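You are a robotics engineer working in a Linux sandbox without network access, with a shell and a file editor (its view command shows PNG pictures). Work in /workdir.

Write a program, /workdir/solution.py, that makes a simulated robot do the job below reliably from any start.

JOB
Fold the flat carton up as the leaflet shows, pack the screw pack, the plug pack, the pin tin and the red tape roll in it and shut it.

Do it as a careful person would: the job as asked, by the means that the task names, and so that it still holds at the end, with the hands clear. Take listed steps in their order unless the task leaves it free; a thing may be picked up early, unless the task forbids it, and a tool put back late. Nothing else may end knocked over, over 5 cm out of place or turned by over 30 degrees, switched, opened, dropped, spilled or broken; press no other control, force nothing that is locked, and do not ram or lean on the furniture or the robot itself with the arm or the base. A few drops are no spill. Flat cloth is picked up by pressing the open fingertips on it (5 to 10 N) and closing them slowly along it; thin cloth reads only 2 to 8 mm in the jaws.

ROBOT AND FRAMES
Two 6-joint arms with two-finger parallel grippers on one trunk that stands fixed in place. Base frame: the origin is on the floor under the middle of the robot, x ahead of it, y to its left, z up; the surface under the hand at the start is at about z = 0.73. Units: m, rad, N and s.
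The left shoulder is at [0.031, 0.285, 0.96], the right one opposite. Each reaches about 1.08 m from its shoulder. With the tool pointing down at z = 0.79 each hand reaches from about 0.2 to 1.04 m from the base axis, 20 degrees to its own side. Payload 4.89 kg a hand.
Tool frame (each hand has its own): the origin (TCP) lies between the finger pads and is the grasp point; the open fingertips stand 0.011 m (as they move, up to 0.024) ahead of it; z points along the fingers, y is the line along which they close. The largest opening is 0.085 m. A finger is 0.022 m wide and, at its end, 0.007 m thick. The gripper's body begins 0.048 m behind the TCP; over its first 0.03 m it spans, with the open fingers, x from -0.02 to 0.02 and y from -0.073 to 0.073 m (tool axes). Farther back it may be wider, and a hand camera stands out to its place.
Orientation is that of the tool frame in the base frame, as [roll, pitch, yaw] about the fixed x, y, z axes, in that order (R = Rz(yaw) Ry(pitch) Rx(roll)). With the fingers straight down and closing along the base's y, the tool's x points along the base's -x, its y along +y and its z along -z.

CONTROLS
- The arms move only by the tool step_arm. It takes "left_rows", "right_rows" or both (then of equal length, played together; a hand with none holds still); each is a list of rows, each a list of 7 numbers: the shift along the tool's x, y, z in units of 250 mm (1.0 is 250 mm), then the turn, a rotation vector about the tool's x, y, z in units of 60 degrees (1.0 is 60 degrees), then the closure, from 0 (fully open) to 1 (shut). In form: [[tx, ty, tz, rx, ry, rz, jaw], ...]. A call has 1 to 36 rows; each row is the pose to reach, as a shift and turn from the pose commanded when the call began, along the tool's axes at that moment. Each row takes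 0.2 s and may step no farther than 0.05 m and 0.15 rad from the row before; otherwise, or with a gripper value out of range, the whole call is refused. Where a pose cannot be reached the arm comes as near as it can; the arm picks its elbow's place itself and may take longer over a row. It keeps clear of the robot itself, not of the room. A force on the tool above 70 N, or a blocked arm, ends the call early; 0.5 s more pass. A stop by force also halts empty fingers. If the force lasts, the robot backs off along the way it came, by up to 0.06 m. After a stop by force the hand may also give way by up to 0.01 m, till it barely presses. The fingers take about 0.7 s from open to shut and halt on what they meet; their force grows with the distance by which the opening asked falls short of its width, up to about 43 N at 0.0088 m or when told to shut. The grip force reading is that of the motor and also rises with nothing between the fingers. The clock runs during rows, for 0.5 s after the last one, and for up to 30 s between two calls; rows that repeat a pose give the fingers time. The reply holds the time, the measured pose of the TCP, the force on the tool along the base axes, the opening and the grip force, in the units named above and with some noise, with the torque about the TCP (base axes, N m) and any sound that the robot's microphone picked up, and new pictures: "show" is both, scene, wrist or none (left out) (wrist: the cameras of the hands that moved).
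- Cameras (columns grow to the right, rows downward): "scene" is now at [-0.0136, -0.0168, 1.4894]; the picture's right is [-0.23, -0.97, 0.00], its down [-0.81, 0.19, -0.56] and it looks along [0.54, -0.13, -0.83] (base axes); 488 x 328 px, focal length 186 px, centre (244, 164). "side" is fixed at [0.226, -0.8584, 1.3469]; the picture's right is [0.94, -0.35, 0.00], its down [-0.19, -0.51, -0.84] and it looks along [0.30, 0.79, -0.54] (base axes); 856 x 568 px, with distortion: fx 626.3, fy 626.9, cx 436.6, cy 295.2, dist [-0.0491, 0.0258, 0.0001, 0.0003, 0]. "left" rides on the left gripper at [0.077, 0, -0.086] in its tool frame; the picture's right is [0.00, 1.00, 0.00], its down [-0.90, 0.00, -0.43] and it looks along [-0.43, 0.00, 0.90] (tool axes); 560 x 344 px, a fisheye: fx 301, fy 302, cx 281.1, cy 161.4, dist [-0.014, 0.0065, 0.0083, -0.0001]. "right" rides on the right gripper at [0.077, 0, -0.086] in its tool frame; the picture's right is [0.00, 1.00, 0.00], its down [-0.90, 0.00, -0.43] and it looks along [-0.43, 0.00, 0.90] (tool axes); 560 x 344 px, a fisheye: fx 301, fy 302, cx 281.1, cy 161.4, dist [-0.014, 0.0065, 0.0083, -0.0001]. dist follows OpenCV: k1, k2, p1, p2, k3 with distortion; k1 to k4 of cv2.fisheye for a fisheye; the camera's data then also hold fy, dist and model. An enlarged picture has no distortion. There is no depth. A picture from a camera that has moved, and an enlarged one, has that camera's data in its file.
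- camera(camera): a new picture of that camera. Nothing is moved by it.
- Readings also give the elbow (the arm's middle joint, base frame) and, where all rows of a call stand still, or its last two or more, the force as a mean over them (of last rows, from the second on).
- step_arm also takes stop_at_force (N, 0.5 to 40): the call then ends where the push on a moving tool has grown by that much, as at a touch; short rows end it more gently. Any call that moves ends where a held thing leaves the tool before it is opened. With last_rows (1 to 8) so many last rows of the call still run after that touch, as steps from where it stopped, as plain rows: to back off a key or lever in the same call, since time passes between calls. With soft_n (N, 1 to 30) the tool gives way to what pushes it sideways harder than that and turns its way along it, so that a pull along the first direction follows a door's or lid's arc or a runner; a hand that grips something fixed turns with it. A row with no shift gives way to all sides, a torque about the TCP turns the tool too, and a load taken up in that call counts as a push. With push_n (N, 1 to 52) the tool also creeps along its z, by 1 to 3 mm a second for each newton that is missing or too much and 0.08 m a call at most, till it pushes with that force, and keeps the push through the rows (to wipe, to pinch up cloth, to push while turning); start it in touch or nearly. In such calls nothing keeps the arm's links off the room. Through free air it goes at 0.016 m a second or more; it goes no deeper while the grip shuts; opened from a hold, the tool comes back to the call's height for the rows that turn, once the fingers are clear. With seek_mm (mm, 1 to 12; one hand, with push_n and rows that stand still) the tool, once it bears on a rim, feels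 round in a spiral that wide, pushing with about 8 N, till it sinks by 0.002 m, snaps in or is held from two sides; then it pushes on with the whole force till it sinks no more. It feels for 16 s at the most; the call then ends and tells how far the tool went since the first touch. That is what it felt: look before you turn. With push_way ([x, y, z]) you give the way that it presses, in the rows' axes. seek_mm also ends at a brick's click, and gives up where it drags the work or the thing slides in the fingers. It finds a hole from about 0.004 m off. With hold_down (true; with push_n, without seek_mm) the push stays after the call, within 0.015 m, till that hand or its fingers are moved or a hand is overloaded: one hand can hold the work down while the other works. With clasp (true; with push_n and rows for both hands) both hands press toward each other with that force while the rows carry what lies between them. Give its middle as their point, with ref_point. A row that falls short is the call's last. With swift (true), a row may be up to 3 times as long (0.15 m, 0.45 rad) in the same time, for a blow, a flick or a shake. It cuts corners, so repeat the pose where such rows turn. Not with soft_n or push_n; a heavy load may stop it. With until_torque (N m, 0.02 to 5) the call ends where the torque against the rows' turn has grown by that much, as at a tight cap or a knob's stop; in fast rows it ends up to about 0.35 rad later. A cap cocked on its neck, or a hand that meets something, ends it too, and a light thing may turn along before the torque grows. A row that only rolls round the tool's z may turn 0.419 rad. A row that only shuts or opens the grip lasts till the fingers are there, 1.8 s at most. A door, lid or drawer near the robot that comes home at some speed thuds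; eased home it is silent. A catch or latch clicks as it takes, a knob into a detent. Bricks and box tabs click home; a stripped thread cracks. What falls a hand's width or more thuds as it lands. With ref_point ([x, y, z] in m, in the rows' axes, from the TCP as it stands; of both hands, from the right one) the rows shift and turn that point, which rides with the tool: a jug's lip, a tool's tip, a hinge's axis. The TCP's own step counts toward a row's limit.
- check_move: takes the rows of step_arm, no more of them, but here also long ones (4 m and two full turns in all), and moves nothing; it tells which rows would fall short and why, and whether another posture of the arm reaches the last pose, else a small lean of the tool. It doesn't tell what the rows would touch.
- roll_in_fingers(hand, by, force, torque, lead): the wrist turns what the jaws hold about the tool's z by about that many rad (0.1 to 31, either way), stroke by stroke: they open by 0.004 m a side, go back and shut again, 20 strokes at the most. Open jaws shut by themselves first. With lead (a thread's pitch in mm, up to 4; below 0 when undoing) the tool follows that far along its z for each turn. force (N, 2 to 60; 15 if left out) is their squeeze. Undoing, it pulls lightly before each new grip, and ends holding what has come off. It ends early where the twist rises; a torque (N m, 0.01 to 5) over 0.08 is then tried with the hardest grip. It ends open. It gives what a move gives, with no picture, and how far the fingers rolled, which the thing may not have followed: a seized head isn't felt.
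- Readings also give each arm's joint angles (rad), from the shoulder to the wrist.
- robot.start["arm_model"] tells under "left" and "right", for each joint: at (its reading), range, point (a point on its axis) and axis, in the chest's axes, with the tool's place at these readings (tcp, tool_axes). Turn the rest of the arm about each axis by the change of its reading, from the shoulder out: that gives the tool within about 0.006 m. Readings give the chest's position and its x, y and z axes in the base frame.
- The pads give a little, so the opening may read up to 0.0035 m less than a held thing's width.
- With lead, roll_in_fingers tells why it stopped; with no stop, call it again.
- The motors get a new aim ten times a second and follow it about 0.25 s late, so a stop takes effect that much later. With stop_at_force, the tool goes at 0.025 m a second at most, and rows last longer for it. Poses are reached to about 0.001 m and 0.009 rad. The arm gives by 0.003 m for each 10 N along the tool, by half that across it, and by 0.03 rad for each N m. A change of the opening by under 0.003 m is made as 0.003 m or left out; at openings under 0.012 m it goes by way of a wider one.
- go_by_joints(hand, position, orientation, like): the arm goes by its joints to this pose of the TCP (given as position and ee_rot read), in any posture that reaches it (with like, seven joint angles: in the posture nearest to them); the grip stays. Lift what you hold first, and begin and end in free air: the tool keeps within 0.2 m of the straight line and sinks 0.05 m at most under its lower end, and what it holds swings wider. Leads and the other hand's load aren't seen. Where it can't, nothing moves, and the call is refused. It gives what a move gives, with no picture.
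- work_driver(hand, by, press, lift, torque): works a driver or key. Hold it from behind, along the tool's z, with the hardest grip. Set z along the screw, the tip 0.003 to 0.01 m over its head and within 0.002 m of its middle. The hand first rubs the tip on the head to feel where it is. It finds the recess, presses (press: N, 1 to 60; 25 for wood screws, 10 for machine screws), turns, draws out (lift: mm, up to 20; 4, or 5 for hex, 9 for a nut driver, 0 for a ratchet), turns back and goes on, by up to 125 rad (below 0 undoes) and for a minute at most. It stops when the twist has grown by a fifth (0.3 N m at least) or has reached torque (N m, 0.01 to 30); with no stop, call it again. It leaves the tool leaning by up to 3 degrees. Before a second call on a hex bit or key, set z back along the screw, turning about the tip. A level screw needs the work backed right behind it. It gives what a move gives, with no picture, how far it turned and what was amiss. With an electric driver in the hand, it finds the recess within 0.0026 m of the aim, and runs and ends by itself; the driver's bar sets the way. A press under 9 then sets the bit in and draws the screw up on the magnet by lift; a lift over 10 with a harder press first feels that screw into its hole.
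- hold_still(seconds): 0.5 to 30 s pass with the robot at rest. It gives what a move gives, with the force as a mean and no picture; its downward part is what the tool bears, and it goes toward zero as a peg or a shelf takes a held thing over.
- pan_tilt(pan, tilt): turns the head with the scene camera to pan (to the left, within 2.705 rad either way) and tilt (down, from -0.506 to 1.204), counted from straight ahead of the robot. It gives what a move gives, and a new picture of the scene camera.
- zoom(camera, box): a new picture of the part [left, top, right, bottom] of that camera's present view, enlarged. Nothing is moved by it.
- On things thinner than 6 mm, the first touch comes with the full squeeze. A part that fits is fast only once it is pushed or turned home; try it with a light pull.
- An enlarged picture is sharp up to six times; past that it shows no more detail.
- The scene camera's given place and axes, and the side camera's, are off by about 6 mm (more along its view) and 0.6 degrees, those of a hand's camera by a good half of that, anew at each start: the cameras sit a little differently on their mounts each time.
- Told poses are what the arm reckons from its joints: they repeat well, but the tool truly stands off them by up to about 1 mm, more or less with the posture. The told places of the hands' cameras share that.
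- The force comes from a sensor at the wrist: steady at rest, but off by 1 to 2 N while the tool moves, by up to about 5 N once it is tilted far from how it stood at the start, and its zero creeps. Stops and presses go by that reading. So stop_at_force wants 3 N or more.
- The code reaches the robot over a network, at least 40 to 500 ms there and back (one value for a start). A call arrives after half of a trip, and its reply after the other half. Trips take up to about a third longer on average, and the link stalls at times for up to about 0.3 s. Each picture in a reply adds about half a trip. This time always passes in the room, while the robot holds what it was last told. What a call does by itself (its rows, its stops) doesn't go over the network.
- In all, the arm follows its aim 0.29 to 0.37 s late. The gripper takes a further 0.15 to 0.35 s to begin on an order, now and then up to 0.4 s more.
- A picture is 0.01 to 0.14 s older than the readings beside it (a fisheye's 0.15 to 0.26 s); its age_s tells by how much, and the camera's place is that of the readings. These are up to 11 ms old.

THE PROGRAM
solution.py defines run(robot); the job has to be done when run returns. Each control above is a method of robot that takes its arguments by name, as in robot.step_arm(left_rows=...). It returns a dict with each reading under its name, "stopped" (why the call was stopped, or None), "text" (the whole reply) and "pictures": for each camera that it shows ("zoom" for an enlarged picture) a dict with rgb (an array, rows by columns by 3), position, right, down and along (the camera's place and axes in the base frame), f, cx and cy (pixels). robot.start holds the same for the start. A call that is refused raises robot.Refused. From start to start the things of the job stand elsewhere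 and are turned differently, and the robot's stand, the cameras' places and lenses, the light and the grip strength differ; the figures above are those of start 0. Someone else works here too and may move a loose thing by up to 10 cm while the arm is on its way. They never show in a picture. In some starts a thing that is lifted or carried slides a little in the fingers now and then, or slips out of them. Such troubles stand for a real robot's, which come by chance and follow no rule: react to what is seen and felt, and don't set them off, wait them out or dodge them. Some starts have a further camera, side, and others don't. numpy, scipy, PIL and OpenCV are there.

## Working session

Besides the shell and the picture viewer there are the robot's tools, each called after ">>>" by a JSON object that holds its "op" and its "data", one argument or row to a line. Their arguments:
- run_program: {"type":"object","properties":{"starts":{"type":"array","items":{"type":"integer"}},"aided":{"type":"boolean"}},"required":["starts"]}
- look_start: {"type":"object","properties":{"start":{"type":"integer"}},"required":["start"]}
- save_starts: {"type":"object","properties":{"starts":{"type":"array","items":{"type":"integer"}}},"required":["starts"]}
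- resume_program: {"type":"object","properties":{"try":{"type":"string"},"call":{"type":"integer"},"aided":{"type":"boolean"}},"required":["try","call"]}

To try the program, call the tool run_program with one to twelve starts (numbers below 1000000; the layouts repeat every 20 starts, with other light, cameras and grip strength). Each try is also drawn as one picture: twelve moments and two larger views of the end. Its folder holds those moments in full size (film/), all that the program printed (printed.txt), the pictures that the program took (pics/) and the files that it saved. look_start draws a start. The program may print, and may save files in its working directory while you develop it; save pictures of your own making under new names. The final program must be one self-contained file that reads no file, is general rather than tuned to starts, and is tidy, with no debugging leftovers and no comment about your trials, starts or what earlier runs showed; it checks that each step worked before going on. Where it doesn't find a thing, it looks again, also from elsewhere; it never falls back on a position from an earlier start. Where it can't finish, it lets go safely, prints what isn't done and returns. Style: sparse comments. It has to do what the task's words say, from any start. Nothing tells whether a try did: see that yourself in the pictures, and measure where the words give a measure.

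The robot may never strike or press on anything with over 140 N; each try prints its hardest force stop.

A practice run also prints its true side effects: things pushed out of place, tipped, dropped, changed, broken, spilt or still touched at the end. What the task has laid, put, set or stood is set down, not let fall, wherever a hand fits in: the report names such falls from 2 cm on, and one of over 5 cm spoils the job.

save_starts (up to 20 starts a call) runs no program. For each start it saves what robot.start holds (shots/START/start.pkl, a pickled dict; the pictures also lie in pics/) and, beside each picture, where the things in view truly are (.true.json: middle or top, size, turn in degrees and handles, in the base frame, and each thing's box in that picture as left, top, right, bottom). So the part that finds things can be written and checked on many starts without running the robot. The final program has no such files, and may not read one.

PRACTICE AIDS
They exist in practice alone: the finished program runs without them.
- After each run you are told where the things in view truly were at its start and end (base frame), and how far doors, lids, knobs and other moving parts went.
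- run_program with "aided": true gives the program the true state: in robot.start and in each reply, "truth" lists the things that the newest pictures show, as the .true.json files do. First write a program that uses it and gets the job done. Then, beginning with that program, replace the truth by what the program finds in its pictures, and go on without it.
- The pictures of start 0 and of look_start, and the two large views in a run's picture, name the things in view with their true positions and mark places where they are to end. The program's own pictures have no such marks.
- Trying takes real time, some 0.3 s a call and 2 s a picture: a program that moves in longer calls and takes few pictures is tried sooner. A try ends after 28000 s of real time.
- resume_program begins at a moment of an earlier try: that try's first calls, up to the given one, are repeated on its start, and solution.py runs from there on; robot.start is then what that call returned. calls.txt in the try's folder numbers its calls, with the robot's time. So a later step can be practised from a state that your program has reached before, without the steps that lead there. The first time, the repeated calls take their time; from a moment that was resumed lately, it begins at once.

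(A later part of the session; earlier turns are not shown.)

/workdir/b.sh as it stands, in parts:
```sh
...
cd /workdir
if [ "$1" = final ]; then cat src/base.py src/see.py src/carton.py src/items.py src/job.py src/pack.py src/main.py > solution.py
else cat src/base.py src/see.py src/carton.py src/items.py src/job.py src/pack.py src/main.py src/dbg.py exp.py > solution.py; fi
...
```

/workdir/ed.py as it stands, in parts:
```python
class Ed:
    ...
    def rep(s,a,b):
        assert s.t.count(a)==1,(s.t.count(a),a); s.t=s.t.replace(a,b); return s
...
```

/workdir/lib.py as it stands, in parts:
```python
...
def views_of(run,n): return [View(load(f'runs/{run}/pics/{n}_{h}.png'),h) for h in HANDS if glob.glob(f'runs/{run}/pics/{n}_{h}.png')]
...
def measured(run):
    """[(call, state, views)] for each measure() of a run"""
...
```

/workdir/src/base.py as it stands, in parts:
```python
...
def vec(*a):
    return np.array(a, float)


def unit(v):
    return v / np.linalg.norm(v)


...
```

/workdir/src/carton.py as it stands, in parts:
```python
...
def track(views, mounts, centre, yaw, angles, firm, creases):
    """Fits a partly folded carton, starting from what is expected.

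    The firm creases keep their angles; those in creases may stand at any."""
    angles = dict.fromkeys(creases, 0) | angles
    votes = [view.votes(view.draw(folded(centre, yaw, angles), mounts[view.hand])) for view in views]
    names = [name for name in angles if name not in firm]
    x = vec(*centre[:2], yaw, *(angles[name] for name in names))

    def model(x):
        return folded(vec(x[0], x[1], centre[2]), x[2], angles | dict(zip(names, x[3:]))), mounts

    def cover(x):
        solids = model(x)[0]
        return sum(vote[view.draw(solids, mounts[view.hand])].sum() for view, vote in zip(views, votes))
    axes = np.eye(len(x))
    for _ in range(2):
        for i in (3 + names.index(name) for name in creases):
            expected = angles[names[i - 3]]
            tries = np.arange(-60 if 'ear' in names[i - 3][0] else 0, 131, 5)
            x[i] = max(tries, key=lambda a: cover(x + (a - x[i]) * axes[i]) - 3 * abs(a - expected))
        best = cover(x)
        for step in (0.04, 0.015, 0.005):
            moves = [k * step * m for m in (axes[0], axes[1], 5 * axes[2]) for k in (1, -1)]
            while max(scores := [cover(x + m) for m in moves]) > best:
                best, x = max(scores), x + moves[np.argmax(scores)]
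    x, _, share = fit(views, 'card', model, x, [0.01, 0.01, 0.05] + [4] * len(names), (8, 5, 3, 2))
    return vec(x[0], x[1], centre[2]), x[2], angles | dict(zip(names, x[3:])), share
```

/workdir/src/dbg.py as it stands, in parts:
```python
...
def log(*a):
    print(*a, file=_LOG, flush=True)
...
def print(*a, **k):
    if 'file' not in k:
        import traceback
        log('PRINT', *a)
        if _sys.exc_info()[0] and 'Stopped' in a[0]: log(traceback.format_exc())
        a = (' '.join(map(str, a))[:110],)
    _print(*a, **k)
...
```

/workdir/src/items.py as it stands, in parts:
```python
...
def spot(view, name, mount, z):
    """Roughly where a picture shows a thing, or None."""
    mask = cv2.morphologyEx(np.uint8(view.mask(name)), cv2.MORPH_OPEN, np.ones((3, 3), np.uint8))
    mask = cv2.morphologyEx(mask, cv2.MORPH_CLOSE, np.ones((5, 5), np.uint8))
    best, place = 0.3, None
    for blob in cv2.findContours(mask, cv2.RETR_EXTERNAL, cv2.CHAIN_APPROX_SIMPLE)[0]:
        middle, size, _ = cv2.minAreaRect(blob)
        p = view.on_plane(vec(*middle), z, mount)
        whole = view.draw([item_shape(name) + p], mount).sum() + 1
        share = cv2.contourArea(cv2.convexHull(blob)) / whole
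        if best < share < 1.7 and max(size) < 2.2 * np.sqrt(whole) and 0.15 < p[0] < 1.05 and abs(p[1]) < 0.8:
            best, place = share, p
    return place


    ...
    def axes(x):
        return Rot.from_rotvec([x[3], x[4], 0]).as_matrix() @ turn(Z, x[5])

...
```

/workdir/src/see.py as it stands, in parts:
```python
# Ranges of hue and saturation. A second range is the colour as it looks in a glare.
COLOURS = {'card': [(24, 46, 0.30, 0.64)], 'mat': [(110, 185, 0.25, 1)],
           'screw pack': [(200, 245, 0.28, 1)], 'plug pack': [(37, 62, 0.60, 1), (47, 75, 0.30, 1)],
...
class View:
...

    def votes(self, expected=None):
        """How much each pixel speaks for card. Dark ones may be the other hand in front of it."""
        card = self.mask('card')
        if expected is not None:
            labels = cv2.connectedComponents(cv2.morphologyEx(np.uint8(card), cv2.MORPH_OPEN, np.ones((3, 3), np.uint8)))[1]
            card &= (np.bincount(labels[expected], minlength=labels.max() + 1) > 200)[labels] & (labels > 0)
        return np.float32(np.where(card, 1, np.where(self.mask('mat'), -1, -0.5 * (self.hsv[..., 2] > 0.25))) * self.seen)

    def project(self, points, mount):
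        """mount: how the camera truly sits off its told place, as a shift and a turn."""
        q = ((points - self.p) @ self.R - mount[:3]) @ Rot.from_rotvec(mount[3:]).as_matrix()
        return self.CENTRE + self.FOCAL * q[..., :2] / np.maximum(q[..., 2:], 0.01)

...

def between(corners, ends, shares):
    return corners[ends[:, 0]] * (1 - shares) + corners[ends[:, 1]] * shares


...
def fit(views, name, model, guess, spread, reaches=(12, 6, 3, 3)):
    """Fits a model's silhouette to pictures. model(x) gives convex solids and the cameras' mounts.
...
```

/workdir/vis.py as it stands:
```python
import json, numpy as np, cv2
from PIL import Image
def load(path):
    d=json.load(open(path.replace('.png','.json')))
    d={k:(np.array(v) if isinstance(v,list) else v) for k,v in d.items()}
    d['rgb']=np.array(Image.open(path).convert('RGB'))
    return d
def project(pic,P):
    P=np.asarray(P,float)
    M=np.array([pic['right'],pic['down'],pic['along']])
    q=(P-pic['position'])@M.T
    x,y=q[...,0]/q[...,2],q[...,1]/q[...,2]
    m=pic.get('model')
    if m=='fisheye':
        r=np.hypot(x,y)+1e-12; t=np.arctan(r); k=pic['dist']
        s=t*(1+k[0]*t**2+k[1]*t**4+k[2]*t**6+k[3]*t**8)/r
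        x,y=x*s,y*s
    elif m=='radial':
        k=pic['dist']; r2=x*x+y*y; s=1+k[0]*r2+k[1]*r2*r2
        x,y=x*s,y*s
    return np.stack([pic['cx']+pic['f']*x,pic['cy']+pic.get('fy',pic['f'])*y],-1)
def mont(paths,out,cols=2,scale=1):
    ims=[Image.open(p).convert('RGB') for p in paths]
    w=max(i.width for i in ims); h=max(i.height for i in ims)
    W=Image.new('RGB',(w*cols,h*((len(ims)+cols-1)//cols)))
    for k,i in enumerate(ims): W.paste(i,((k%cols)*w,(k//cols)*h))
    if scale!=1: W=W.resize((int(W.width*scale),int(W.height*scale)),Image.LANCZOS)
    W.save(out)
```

```bash
cd /workdir; cat res.py t5.py t9.py lib.py ed.py; ls runs | tail -20
```

```text
"""res.py RUN CALL  < body   -> exp.py that resumes at the state saved at this (logged) call; prints the call number to resume from"""
import sys,pickle,base64,re
from lib import measured
run,c=sys.argv[1],int(sys.argv[2])
S=pickle.load(open(f'runs/{run}/states.pkl','rb')); M,pic=measured(run)
import os,json,cv2
cam='side' if os.path.exists(f'runs/{run}/pics/000_side.png') else 'scene'
from vis import load
p=load(f'runs/{run}/pics/000_{cam}.png'); side={k:(list(map(float,p[k])) if k in('position','right','down','along') else float(p[k])) for k in ('position','right','down','along','f','cx','cy')}|{'rgb':p['rgb'].shape}
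body=''.join('    '+l for l in sys.stdin.read().splitlines(True))
open('exp.py','w').write(f"BLOB = {base64.b64encode(pickle.dumps(S[c]))!r}\ndef run(robot):\n    P = robot.start['pictures']; one = next(iter(P.values()))\n    for h in HANDS: P.setdefault(h, one)\n    P['side'] = {side!r}; P['side']['rgb'] = np.zeros(P['side']['rgb'])\n    J = Job(robot); restore(J, BLOB, {c}); J.cam = {cam!r}\n    F, B = J.front, J.back; far, near = J.sides\n{body}\n    log('END', truth_line(J), items_line(J))\n")
t=re.search(rf'#{c} t=(\d+)',open(f'runs/{run}/log.txt').read()).group(1)
print('t',t,'pic',pic.get(c)); print([l[:70] for l in open(f'runs/{run}/calls.txt') if re.match(rf'\s*({c-1}|{c}|{c+1})\b',l)])
from lib import *
import sys
run=sys.argv[1]; M,pic=measured(run); ims=[]
for c in map(int,sys.argv[2:]):
    st=M[max(k for k in M if k<=c)][0]
    for v in views_of(run,'%03d'%pic[c]):
        ims.append(overlay(v,folded(st['c'],st['yaw'],st['angles']),st['mounts'][v.hand])[20:500,60:740])
if len(ims)%2: ims.append(ims[0]*0)
cv2.imwrite('pics/m.png',np.vstack([np.hstack(ims[i:i+2]) for i in range(0,len(ims),2)])[:,:,::-1])
from lib import *
import sys
ims=[]
for a in sys.argv[1:]:
    run,c=a.split(':'); M,pic=measured(run); st=M[max(k for k in M if k<=int(c))][0]
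    for v in views_of(run,'%03d'%pic[int(c)]):
        vt=v.votes(v.draw(folded(st['c'],st['yaw'],st['angles']),st['mounts'][v.hand]))
        im=v.rgb*255*0.6; im[vt>0]+=(100,0,100); ims.append(np.uint8(im)[20:500,60:740])
        print(np.round(v.hsv[60:75,300:500].reshape(-1,3).mean(0),2))
if len(ims)%2: ims.append(ims[0]*0)
cv2.imwrite('pics/m.png',cv2.resize(np.vstack([np.hstack(ims[i:i+2]) for i in range(0,len(ims),2)])[:,:,::-1],None,fx=.7,fy=.7))
import json, numpy as np, cv2, time
from vis import load, mont
from lay import truths
for _f in ('base','see','carton','items'): exec(open(f'/workdir/src/{_f}.py').read())
def true_pose(T):
    P={'flat carton':(0,0),'lid flap':(0,297),'inner wall':(0,-160),'lid':(0,204),'front wall':(0,-104),'back wall':(0,104.5),'wall top':(0,-132.5)}
    a=np.array([T[k]['centre'][:2] for k in P if k in T]); v=np.array([P[k][1] for k in P if k in T])/1000
    d=np.polyfit(v,a,1)[0]; yaw=np.arctan2(d[1],d[0])-np.pi/2
    return np.array(T['flat carton']['centre'][:2]), yaw
def overlay(view,solids,mount,col=(255,0,255)):
    im=(view.rgb*255).astype(np.uint8).copy()
    e,s,at,n=view.outline(solids,mount)
    for p in at: cv2.circle(im,tuple(np.int32(p*16)),10,col,-1,cv2.LINE_AA,4)
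    return im
import pickle, glob
def surveys(run):
    """[(call, state, views)]"""
    S=pickle.load(open(f'runs/{run}/states.pkl','rb')); out=[]
    nums=sorted({f.split('/')[-1][:3] for h in HANDS for f in glob.glob(f'runs/{run}/pics/*_{h}.png')})[4:]
    return S,nums
def views_of(run,n): return [View(load(f'runs/{run}/pics/{n}_{h}.png'),h) for h in HANDS if glob.glob(f'runs/{run}/pics/{n}_{h}.png')]
_View=View
def View(pic,h,gap=0.085):
    axes=np.column_stack([[0,1,0],unit(vec(-0.902,0,-0.4315)),unit(vec(-0.4315,0,0.902))])
    R=np.column_stack([pic['right'],pic['down'],pic['along']])@axes.T
    return _View(pic,h,Pose(pic['position']-R@vec(.077,0,-.086),R,gap))
def measured(run):
    """[(call, state, views)] for each measure() of a run"""
    S=pickle.load(open(f'runs/{run}/states.pkl','rb'))
    nums=sorted({int(f.split('/')[-1][:3]) for h in HANDS for f in glob.glob(f'runs/{run}/pics/*_{h}.png')})
    L=open(f'runs/{run}/log.txt').read().splitlines()
    looks=[int(l.split()[0][1:]) for l in L if l.startswith('#') and ' look:' in l]
    pic=dict(zip(looks,nums[1:]))
    return {c:(S[c][0],'%03d'%pic[c]) for c in S if c in pic}, pic
class Ed:
    def __init__(s,path): s.path=path; s.t=open(path).read()
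    def rep(s,a,b):
        assert s.t.count(a)==1,(s.t.count(a),a); s.t=s.t.replace(a,b); return s
    def between(s,a,b,new):
        i=s.t.index(a); j=s.t.index(b,i) if b else len(s.t); s.t=s.t[:i]+new+s.t[j:]; return s
    def __enter__(s): return s
    def __exit__(s,*a):
        if a[0] is None: open(s.path,'w').write(s.t)
039_start2
039_start3
039_start4
039_start8
040_start0
040_start1
040_start2
041_start0
041_start1
042_start1
042_start2
042_start4
043_start4
043_start7
044_start10
044_start19
044_start8
044_start9
045_start10
046_start10
```

View /workdir/start0/pics/000_side.png

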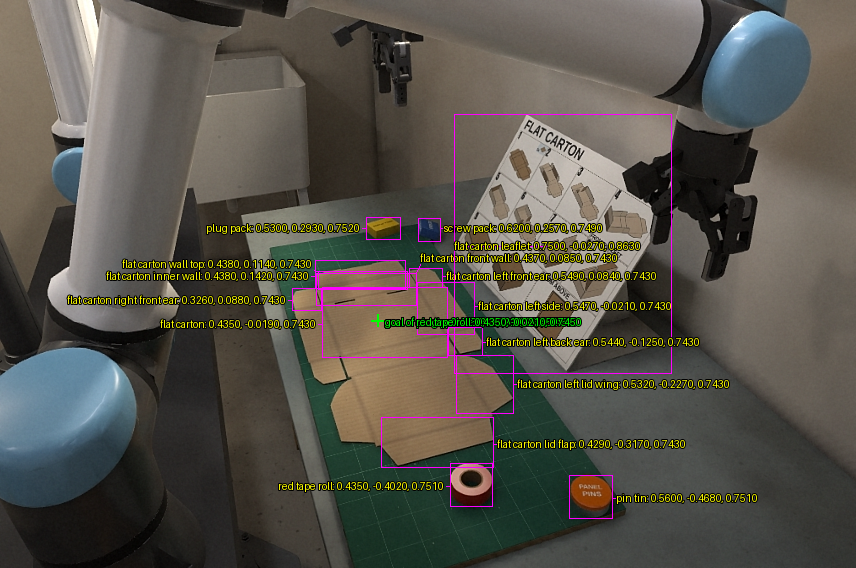

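```bash
cd /workdir && grep -n "SURVEY\|PRINT" runs/044_start19/log.txt | cut -c1-200 | head -20; python3 - <<'E'
from lib import *
M,pic=measured('044_start19'); print(sorted(M))
E
```

```text
12:   SURVEY moved=(-0.0,-0.0,0.0) share=0.06  || true-est=(0.0,0.3,-0.0) 
14:   SURVEY moved=(-0.0,-0.0,0.0) share=0.06  || true-est=(0.0,0.3,-0.0) 
16:   SURVEY moved=(-0.0,-0.0,0.0) share=0.12  || true-est=(0.0,0.3,-0.0) 
19:   SURVEY moved=(-0.1,0.2,0.0) share=0.93  || true-est=(0.1,0.1,-0.0) 
21:   SURVEY moved=(-0.3,-0.7,-0.0) share=0.92  || true-est=(0.4,0.9,-0.0) 
26:   SURVEY moved=(-0.0,-0.0,0.0) share=0.06  || true-est=(0.4,0.9,-0.0) 
28:   SURVEY moved=(-0.0,-0.0,0.0) share=0.07  || true-est=(0.4,0.9,-0.0) 
30:   SURVEY moved=(-0.0,-0.0,0.0) share=0.10  || true-est=(0.4,0.9,-0.0) 
33:   SURVEY moved=(0.1,0.5,-0.0) share=0.93  || true-est=(0.3,0.3,-0.0) 
35:   SURVEY moved=(0.2,-0.2,-0.0) share=0.82  || true-est=(0.1,0.6,-0.0) 
40:   SURVEY moved=(-0.0,-0.0,0.0) share=0.07  || true-est=(0.1,0.6,-0.0) 
42:   SURVEY moved=(-0.0,-0.0,0.0) share=0.06  || true-est=(0.1,0.6,-0.0) 
44:   SURVEY moved=(-0.0,-0.0,0.0) share=0.09  || true-est=(0.1,0.6,-0.0) 
47:   SURVEY moved=(-0.0,0.2,0.0) share=0.93  || true-est=(0.1,0.4,-0.0) 
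49:   SURVEY moved=(-0.1,-0.2,-0.0) share=0.90  || true-est=(0.2,0.6,-0.0) 
54:   SURVEY moved=(-0.0,-0.0,0.0) share=0.06  || true-est=(0.2,0.6,-0.0) 
56:   SURVEY moved=(-0.0,-0.0,0.0) share=0.07  || true-est=(0.2,0.6,-0.0) 
58:   SURVEY moved=(-0.0,-0.0,0.0) share=0.10  || true-est=(0.2,0.6,-0.0) 
61:   SURVEY moved=(0.0,0.2,0.0) share=0.94  || true-est=(0.1,0.4,-0.0) 
63:   SURVEY moved=(0.1,-0.2,-0.0) share=0.91  || true-est=(0.0,0.6,0.0) 
[11, 12, 13, 15, 16, 20, 21, 22, 24, 25, 29, 30, 31, 33, 34, 38, 39, 40, 42, 43, 44, 48, 49, 50, 52, 53, 57, 58, 59, 61, 62, 66, 67, 68, 70, 71, 75, 76, 77, 79, 80, 81, 85, 86, 87, 89, 90, 94, 95, 96, 98, 99, 103, 104, 105, 107, 108, 112, 113, 114, 116, 117, 118, 122, 123, 124, 126, 127, 131, 132, 133, 135, 136, 140, 141, 142, 144, 145, 149, 150, 151, 153, 154, 155]
```

```bash
cd /workdir && python3 t9.py 044_start19:11 044_start19:13 044_start19:15 044_start19:16
```

```text
[17.24  0.18  0.11]
[16.98  0.19  0.11]
[40.82  0.14  0.12]
[48.54  0.15  0.11]
[17.11  0.19  0.11]
```

View /workdir/pics/m.png

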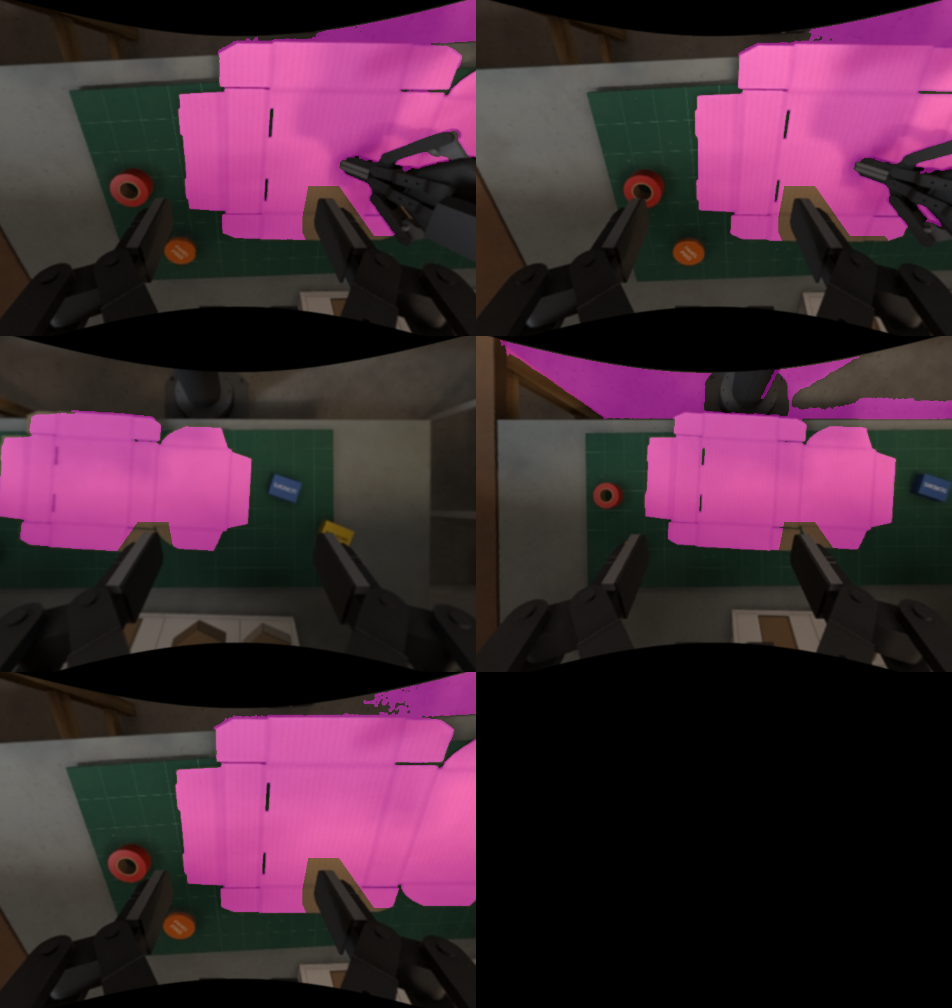

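>>> {"op": "save_starts", "data": {
  "starts": [21,24,29,39,41,44,49,59,61,64,69,79]
}}

```text
shots/21: start.pkl, pics/000_scene.true.json, pics/000_right.true.json, pics/000_left.true.json, pics/000_side.true.json
shots/24: start.pkl, pics/000_scene.true.json, pics/000_right.true.json, pics/000_left.true.json, pics/000_side.true.json
shots/29: start.pkl, pics/000_scene.true.json, pics/000_right.true.json, pics/000_left.true.json, pics/000_side.true.json
shots/39: start.pkl, pics/000_scene.true.json, pics/000_right.true.json, pics/000_left.true.json, pics/000_side.true.json
shots/41: start.pkl, pics/000_scene.true.json, pics/000_right.true.json, pics/000_left.true.json, pics/000_side.true.json
shots/44: start.pkl, pics/000_scene.true.json, pics/000_right.true.json, pics/000_left.true.json, pics/000_side.true.json
shots/49: start.pkl, pics/000_scene.true.json, pics/000_right.true.json, pics/000_left.true.json, pics/000_side.true.json
shots/59: start.pkl, pics/000_scene.true.json, pics/000_right.true.json, pics/000_left.true.json, pics/000_side.true.json
shots/61: start.pkl, pics/000_scene.true.json, pics/000_right.true.json, pics/000_left.true.json, pics/000_side.true.json
shots/64: start.pkl, pics/000_scene.true.json, pics/000_right.true.json, pics/000_left.true.json, pics/000_side.true.json
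shots/69: start.pkl, pics/000_scene.true.json, pics/000_right.true.json, pics/000_left.true.json, pics/000_side.true.json
shots/79: start.pkl, pics/000_scene.true.json, pics/000_right.true.json, pics/000_left.true.json, pics/000_side.true.json
```

```bash
cd /workdir && sleep 5; cat vis.py | head -40; ls shots | tr '\n' ' '; ls shots/19 shots/19/pics
```

```text
import json, numpy as np, cv2
from PIL import Image
def load(path):
    d=json.load(open(path.replace('.png','.json')))
    d={k:(np.array(v) if isinstance(v,list) else v) for k,v in d.items()}
    d['rgb']=np.array(Image.open(path).convert('RGB'))
    return d
def project(pic,P):
    P=np.asarray(P,float)
    M=np.array([pic['right'],pic['down'],pic['along']])
    q=(P-pic['position'])@M.T
    x,y=q[...,0]/q[...,2],q[...,1]/q[...,2]
    m=pic.get('model')
    if m=='fisheye':
        r=np.hypot(x,y)+1e-12; t=np.arctan(r); k=pic['dist']
        s=t*(1+k[0]*t**2+k[1]*t**4+k[2]*t**6+k[3]*t**8)/r
        x,y=x*s,y*s
    elif m=='radial':
        k=pic['dist']; r2=x*x+y*y; s=1+k[0]*r2+k[1]*r2*r2
        x,y=x*s,y*s
    return np.stack([pic['cx']+pic['f']*x,pic['cy']+pic.get('fy',pic['f'])*y],-1)
def mont(paths,out,cols=2,scale=1):
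    ims=[Image.open(p).convert('RGB') for p in paths]
    w=max(i.width for i in ims); h=max(i.height for i in ims)
    W=Image.new('RGB',(w*cols,h*((len(ims)+cols-1)//cols)))
    for k,i in enumerate(ims): W.paste(i,((k%cols)*w,(k//cols)*h))
    if scale!=1: W=W.resize((int(W.width*scale),int(W.height*scale)),Image.LANCZOS)
    W.save(out)
0 1 10 11 12 13 14 15 16 17 18 19 2 21 24 29 3 39 4 41 44 49 5 59 6 61 64 69 7 79 8 9 shots/19:
pics
start.pkl

shots/19/pics:
000_left.json
000_left.png
000_left.true.json
000_right.json
000_right.png
000_right.true.json
000_scene.json
000_scene.png
000_scene.true.json
000_side.json
000_side.png
000_side.true.json
```

```bash
cd /workdir && python3 -c "
from vis import *
mont([f'shots/{s}/pics/000_scene.png' for s in (1,21,41,61,4,24,44,64,9,29,49,69,19,39,59,79)],'pics/m.png',4,0.7)"
```

```text
(no output)
```

View /workdir/pics/m.png

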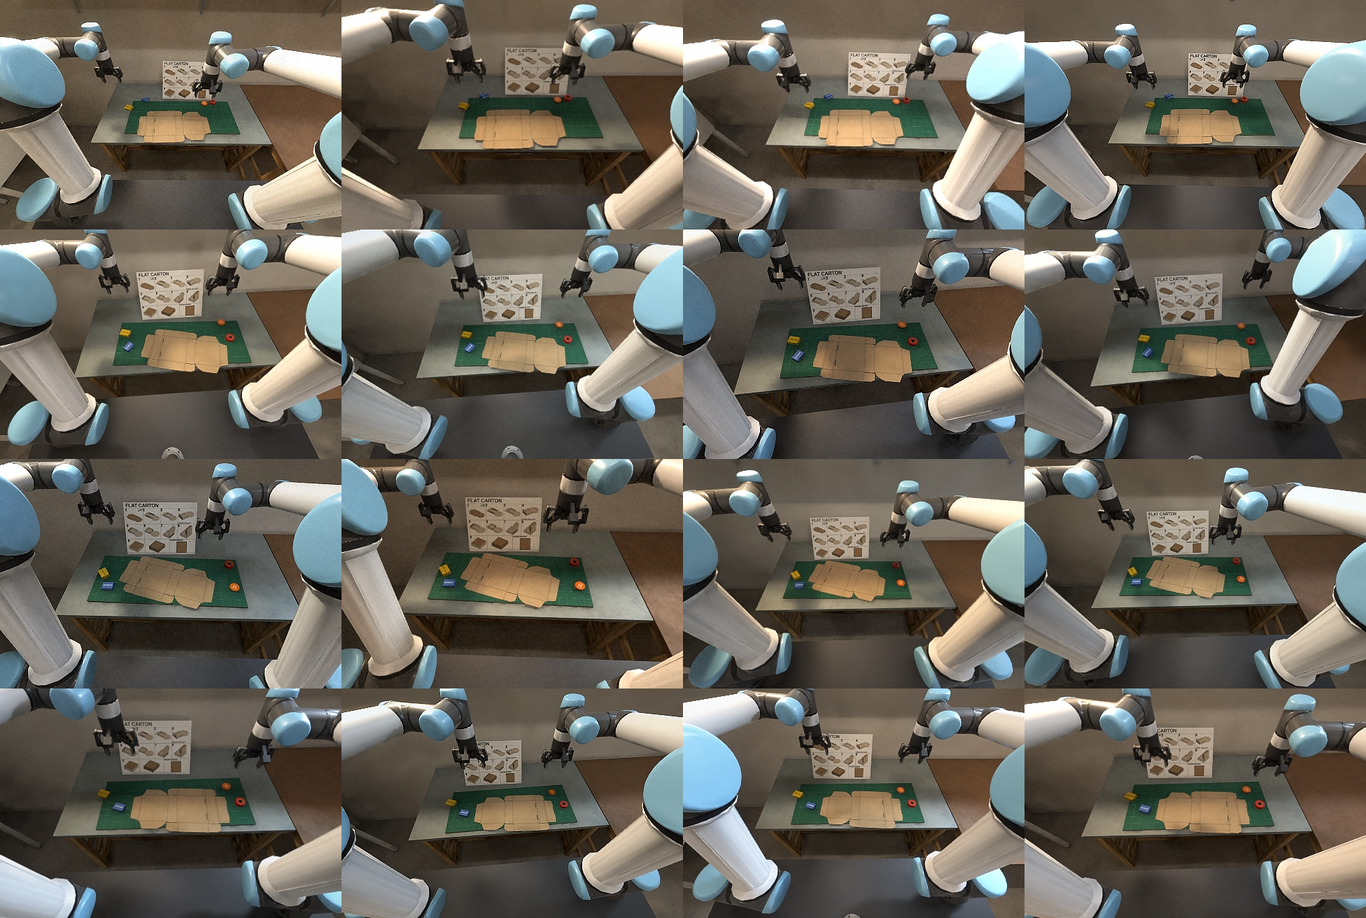

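```bash
cd /workdir && python3 - <<'E'
from ed import Ed
with Ed('src/see.py') as e:
    e.between('    def votes(self','    def project(', '''    def votes(self, expected=None):
        """How much each pixel speaks for card. Dark ones may be the floor, or the other hand in front of it."""
        card, value = self.mask('card'), self.hsv[..., 2]
        lit = card & (value > 0.4 * np.percentile(np.append(value[card], 0), 85))
        if expected is not None:
            labels = cv2.connectedComponents(opened(lit))[1]
            lit &= (np.bincount(labels[expected], minlength=labels.max() + 1) > 200)[labels] & (labels > 0)
        return np.float32(np.select([lit, card, self.mask('mat'), value > 0.25], [1, 0, -1, -0.5]) * self.seen)

''')
    e.rep('''def between(corners''','''def opened(mask):
    return cv2.morphologyEx(np.uint8(mask), cv2.MORPH_OPEN, np.ones((3, 3), np.uint8))


def between(corners''')
    e.rep("'card': [(24, 46, 0.30, 0.64)]","'card': [(24, 46, 0.30, 0.64), (22, 37, 0.6, 0.78)]")
with Ed('src/items.py') as e:
    e.rep('''    mask = cv2.morphologyEx(np.uint8(view.mask(name)), cv2.MORPH_OPEN, np.ones((3, 3), np.uint8))
    mask = cv2.morphologyEx(mask, cv2.MORPH_CLOSE''','''    mask = cv2.morphologyEx(opened(view.mask(name)), cv2.MORPH_CLOSE''')
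with Ed('src/carton.py') as e:
    e.between('    axes = np.eye(len(x))','    return vec(x[0], x[1], centre[2]), x[2], angles |', '''
    def scan(x):
        for name in creases:
            axis = axes[3 + names.index(name)]
            tries = np.arange(-60 if 'ear' in name[0] else 0, 131, 5)
            x = x - x * axis + axis * max(tries, key=lambda a: cover(x - x * axis + a * axis) - 3 * abs(a - angles[name]))
        return x

    def slide(x):
        best = cover(x)
        for step in (0.04, 0.015, 0.005):
            moves = [k * step * m for m in (axes[0], axes[1], 5 * axes[2]) for k in (1, -1)]
            while max(scores := [cover(x + m) for m in moves]) > best:
                best, x = max(scores), x + moves[np.argmax(scores)]
        return x
    stayed = scan(x)
    fits = [fit(views, 'card', model, guess, [0.01, 0.01, 0.05] + [4] * len(names), (8, 5, 3, 2))
            for guess in (stayed, slide(scan(slide(stayed))))]
    x, _, share = max(fits, key=lambda f: f[2])
''')
    e.rep("    x = vec(*centre[:2], yaw, *(angles[name] for name in names))\n","    x, axes = vec(*centre[:2], yaw, *(angles[name] for name in names)), np.eye(3 + len(names))\n")
E
cat > t10.py <<'E'
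"""re-track the surveys of runs offline from a perturbed state"""
from lib import *
import sys,re
rng=np.random.default_rng(0)
for run in sys.argv[2:]:
    M,pic=measured(run); L=open(f'runs/{run}/log.txt').read().splitlines()
    old={}; last=None
    for l in L:
        if l.startswith('#'): last=int(l.split()[0][1:])
        m=re.search(r'SURVEY.*share=([\d.]+).*true-est=\(([-\d.]+),([-\d.]+),([-\d.]+)\)',l)
        if m: old[last]=list(map(float,m.groups()))
    out=[]
    for c in sorted(M)[:45]:
        st,n=M[c]; vs=views_of(run,n); o=old[c]
        true=st['c']+st['C']@vec(o[1],o[2],0)/1000
        d=np.append(unit(rng.normal(size=2))*float(sys.argv[1])/1000,0)
        t=time.time(); cc,yaw,ang,sh=track(vs,st['mounts'],st['c']+d,st['yaw'],st['angles'],st['firm'],[])
        out.append(f"{c}:{o[0]:.2f}>{sh:.2f}/{np.hypot(o[1],o[2]):.1f}>{np.linalg.norm(cc-true)*1000:.1f}")
    print(run,' '.join(out))
E
time python3 t10.py 2 044_start19 044_start8 044_start9
```

```text
044_start19 11:0.06>0.64/0.3>0.8 12:0.06>0.64/0.3>0.6 13:0.12>0.64/0.3>0.8 15:0.93>0.93/0.1>0.1 16:0.92>0.93/1.0>1.0 20:0.06>0.66/1.0>0.7 21:0.07>0.63/1.0>0.9 22:0.10>0.61/1.0>0.9 24:0.93>0.93/0.4>0.4 25:0.82>0.82/0.6>0.6 29:0.07>0.63/0.6>0.7 30:0.06>0.64/0.6>0.7 31:0.09>0.61/0.6>0.9 33:0.93>0.93/0.4>0.4 34:0.90>0.90/0.6>0.6 38:0.06>0.62/0.6>0.7 39:0.07>0.62/0.6>0.6 40:0.10>0.62/0.6>0.9 42:0.94>0.94/0.4>0.4 43:0.91>0.91/0.6>0.6 44:0.88>0.88/0.6>0.6 48:0.07>0.60/0.4>0.3 49:0.07>0.63/0.4>0.2 50:0.10>0.63/0.4>0.4 52:0.93>0.93/0.6>0.6 53:0.87>0.87/0.4>0.4 57:0.06>0.64/0.4>0.2 58:0.07>0.61/0.4>0.3 59:0.11>0.61/0.4>0.6 61:0.92>0.92/0.4>0.4 62:0.92>0.92/0.4>0.4 66:0.05>0.65/0.4>0.4 67:0.07>0.63/0.4>0.3 68:0.12>0.66/0.4>0.2 70:0.93>0.93/0.4>0.5 71:0.88>0.88/0.1>0.1 75:0.07>0.64/0.1>0.2 76:0.07>0.65/0.1>0.2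 77:0.11>0.62/0.1>0.9 79:0.93>0.93/0.6>0.6 80:0.88>0.88/0.5>0.5 81:0.90>0.91/0.1>0.1 85:0.07>0.66/0.1>0.2 86:0.07>0.60/0.1>0.1 87:0.12>0.66/0.1>0.4
044_start8 11:0.80>0.79/0.6>0.6 32:0.79>0.80/0.6>0.6 52:0.80>0.80/0.7>0.7 58:0.80>0.81/0.6>0.6 64:0.76>0.75/0.6>0.6 69:0.84>0.83/0.7>0.7 88:0.87>0.87/0.8>0.8 111:0.85>0.86/0.7>0.6 113:0.97>0.97/0.6>0.6 121:0.88>0.86/0.4>0.4 126:0.89>0.89/0.3>0.3 138:0.86>0.86/1.0>1.0 143:0.86>0.86/1.6>1.5 148:0.95>0.96/0.6>0.6 160:0.93>0.94/0.3>0.3 171:0.70>0.67/1.5>1.3 176:0.91>0.92/0.5>0.5 189:0.44>0.42/0.5>2.4 190:0.85>0.84/0.4>0.3 195:0.88>0.90/0.3>0.2 213:0.91>0.91/1.1>1.1 227:0.97>0.97/1.1>1.1 245:0.79>0.79/0.5>0.5 246:0.78>0.78/0.5>0.6 247:0.74>0.94/0.6>1.0 280:0.79>0.75/0.6>0.7 281:0.86>0.88/0.6>0.6 314:0.91>0.91/0.8>0.8 315:0.94>0.95/0.9>0.9 348:0.92>0.92/0.6>0.6 349:0.93>0.94/0.6>0.6
044_start9 11:0.80>0.81/0.4>0.4 32:0.81>0.80/0.9>0.9 51:0.81>0.81/0.4>0.4 58:0.83>0.83/0.3>0.3 65:0.81>0.81/0.4>0.4 70:0.85>0.84/0.3>0.3 89:0.86>0.86/0.4>0.5 112:0.80>0.81/0.4>0.4 114:0.96>0.97/0.3>0.3 122:0.88>0.88/0.4>0.4 127:0.86>0.85/0.1>0.1 139:0.84>0.84/1.0>1.0 144:0.85>0.85/0.6>0.6 149:0.92>0.92/0.9>0.9 161:0.88>0.88/0.4>0.4 170:0.78>0.70/0.8>0.7 175:0.86>0.87/0.7>0.7 184:0.51>0.47/4.0>3.9 189:0.93>0.94/1.0>1.0 199:0.52>0.57/1.2>1.2 204:0.97>0.94/1.2>1.2 214:0.37>0.35/1.2>1.1 215:0.85>0.85/1.2>1.2 220:0.96>0.96/1.1>1.1 221:0.95>0.94/0.5>0.5 241:0.97>0.98/0.4>0.4
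real	0m38.052s
user	0m38.254s
sys	0m0.324s
```

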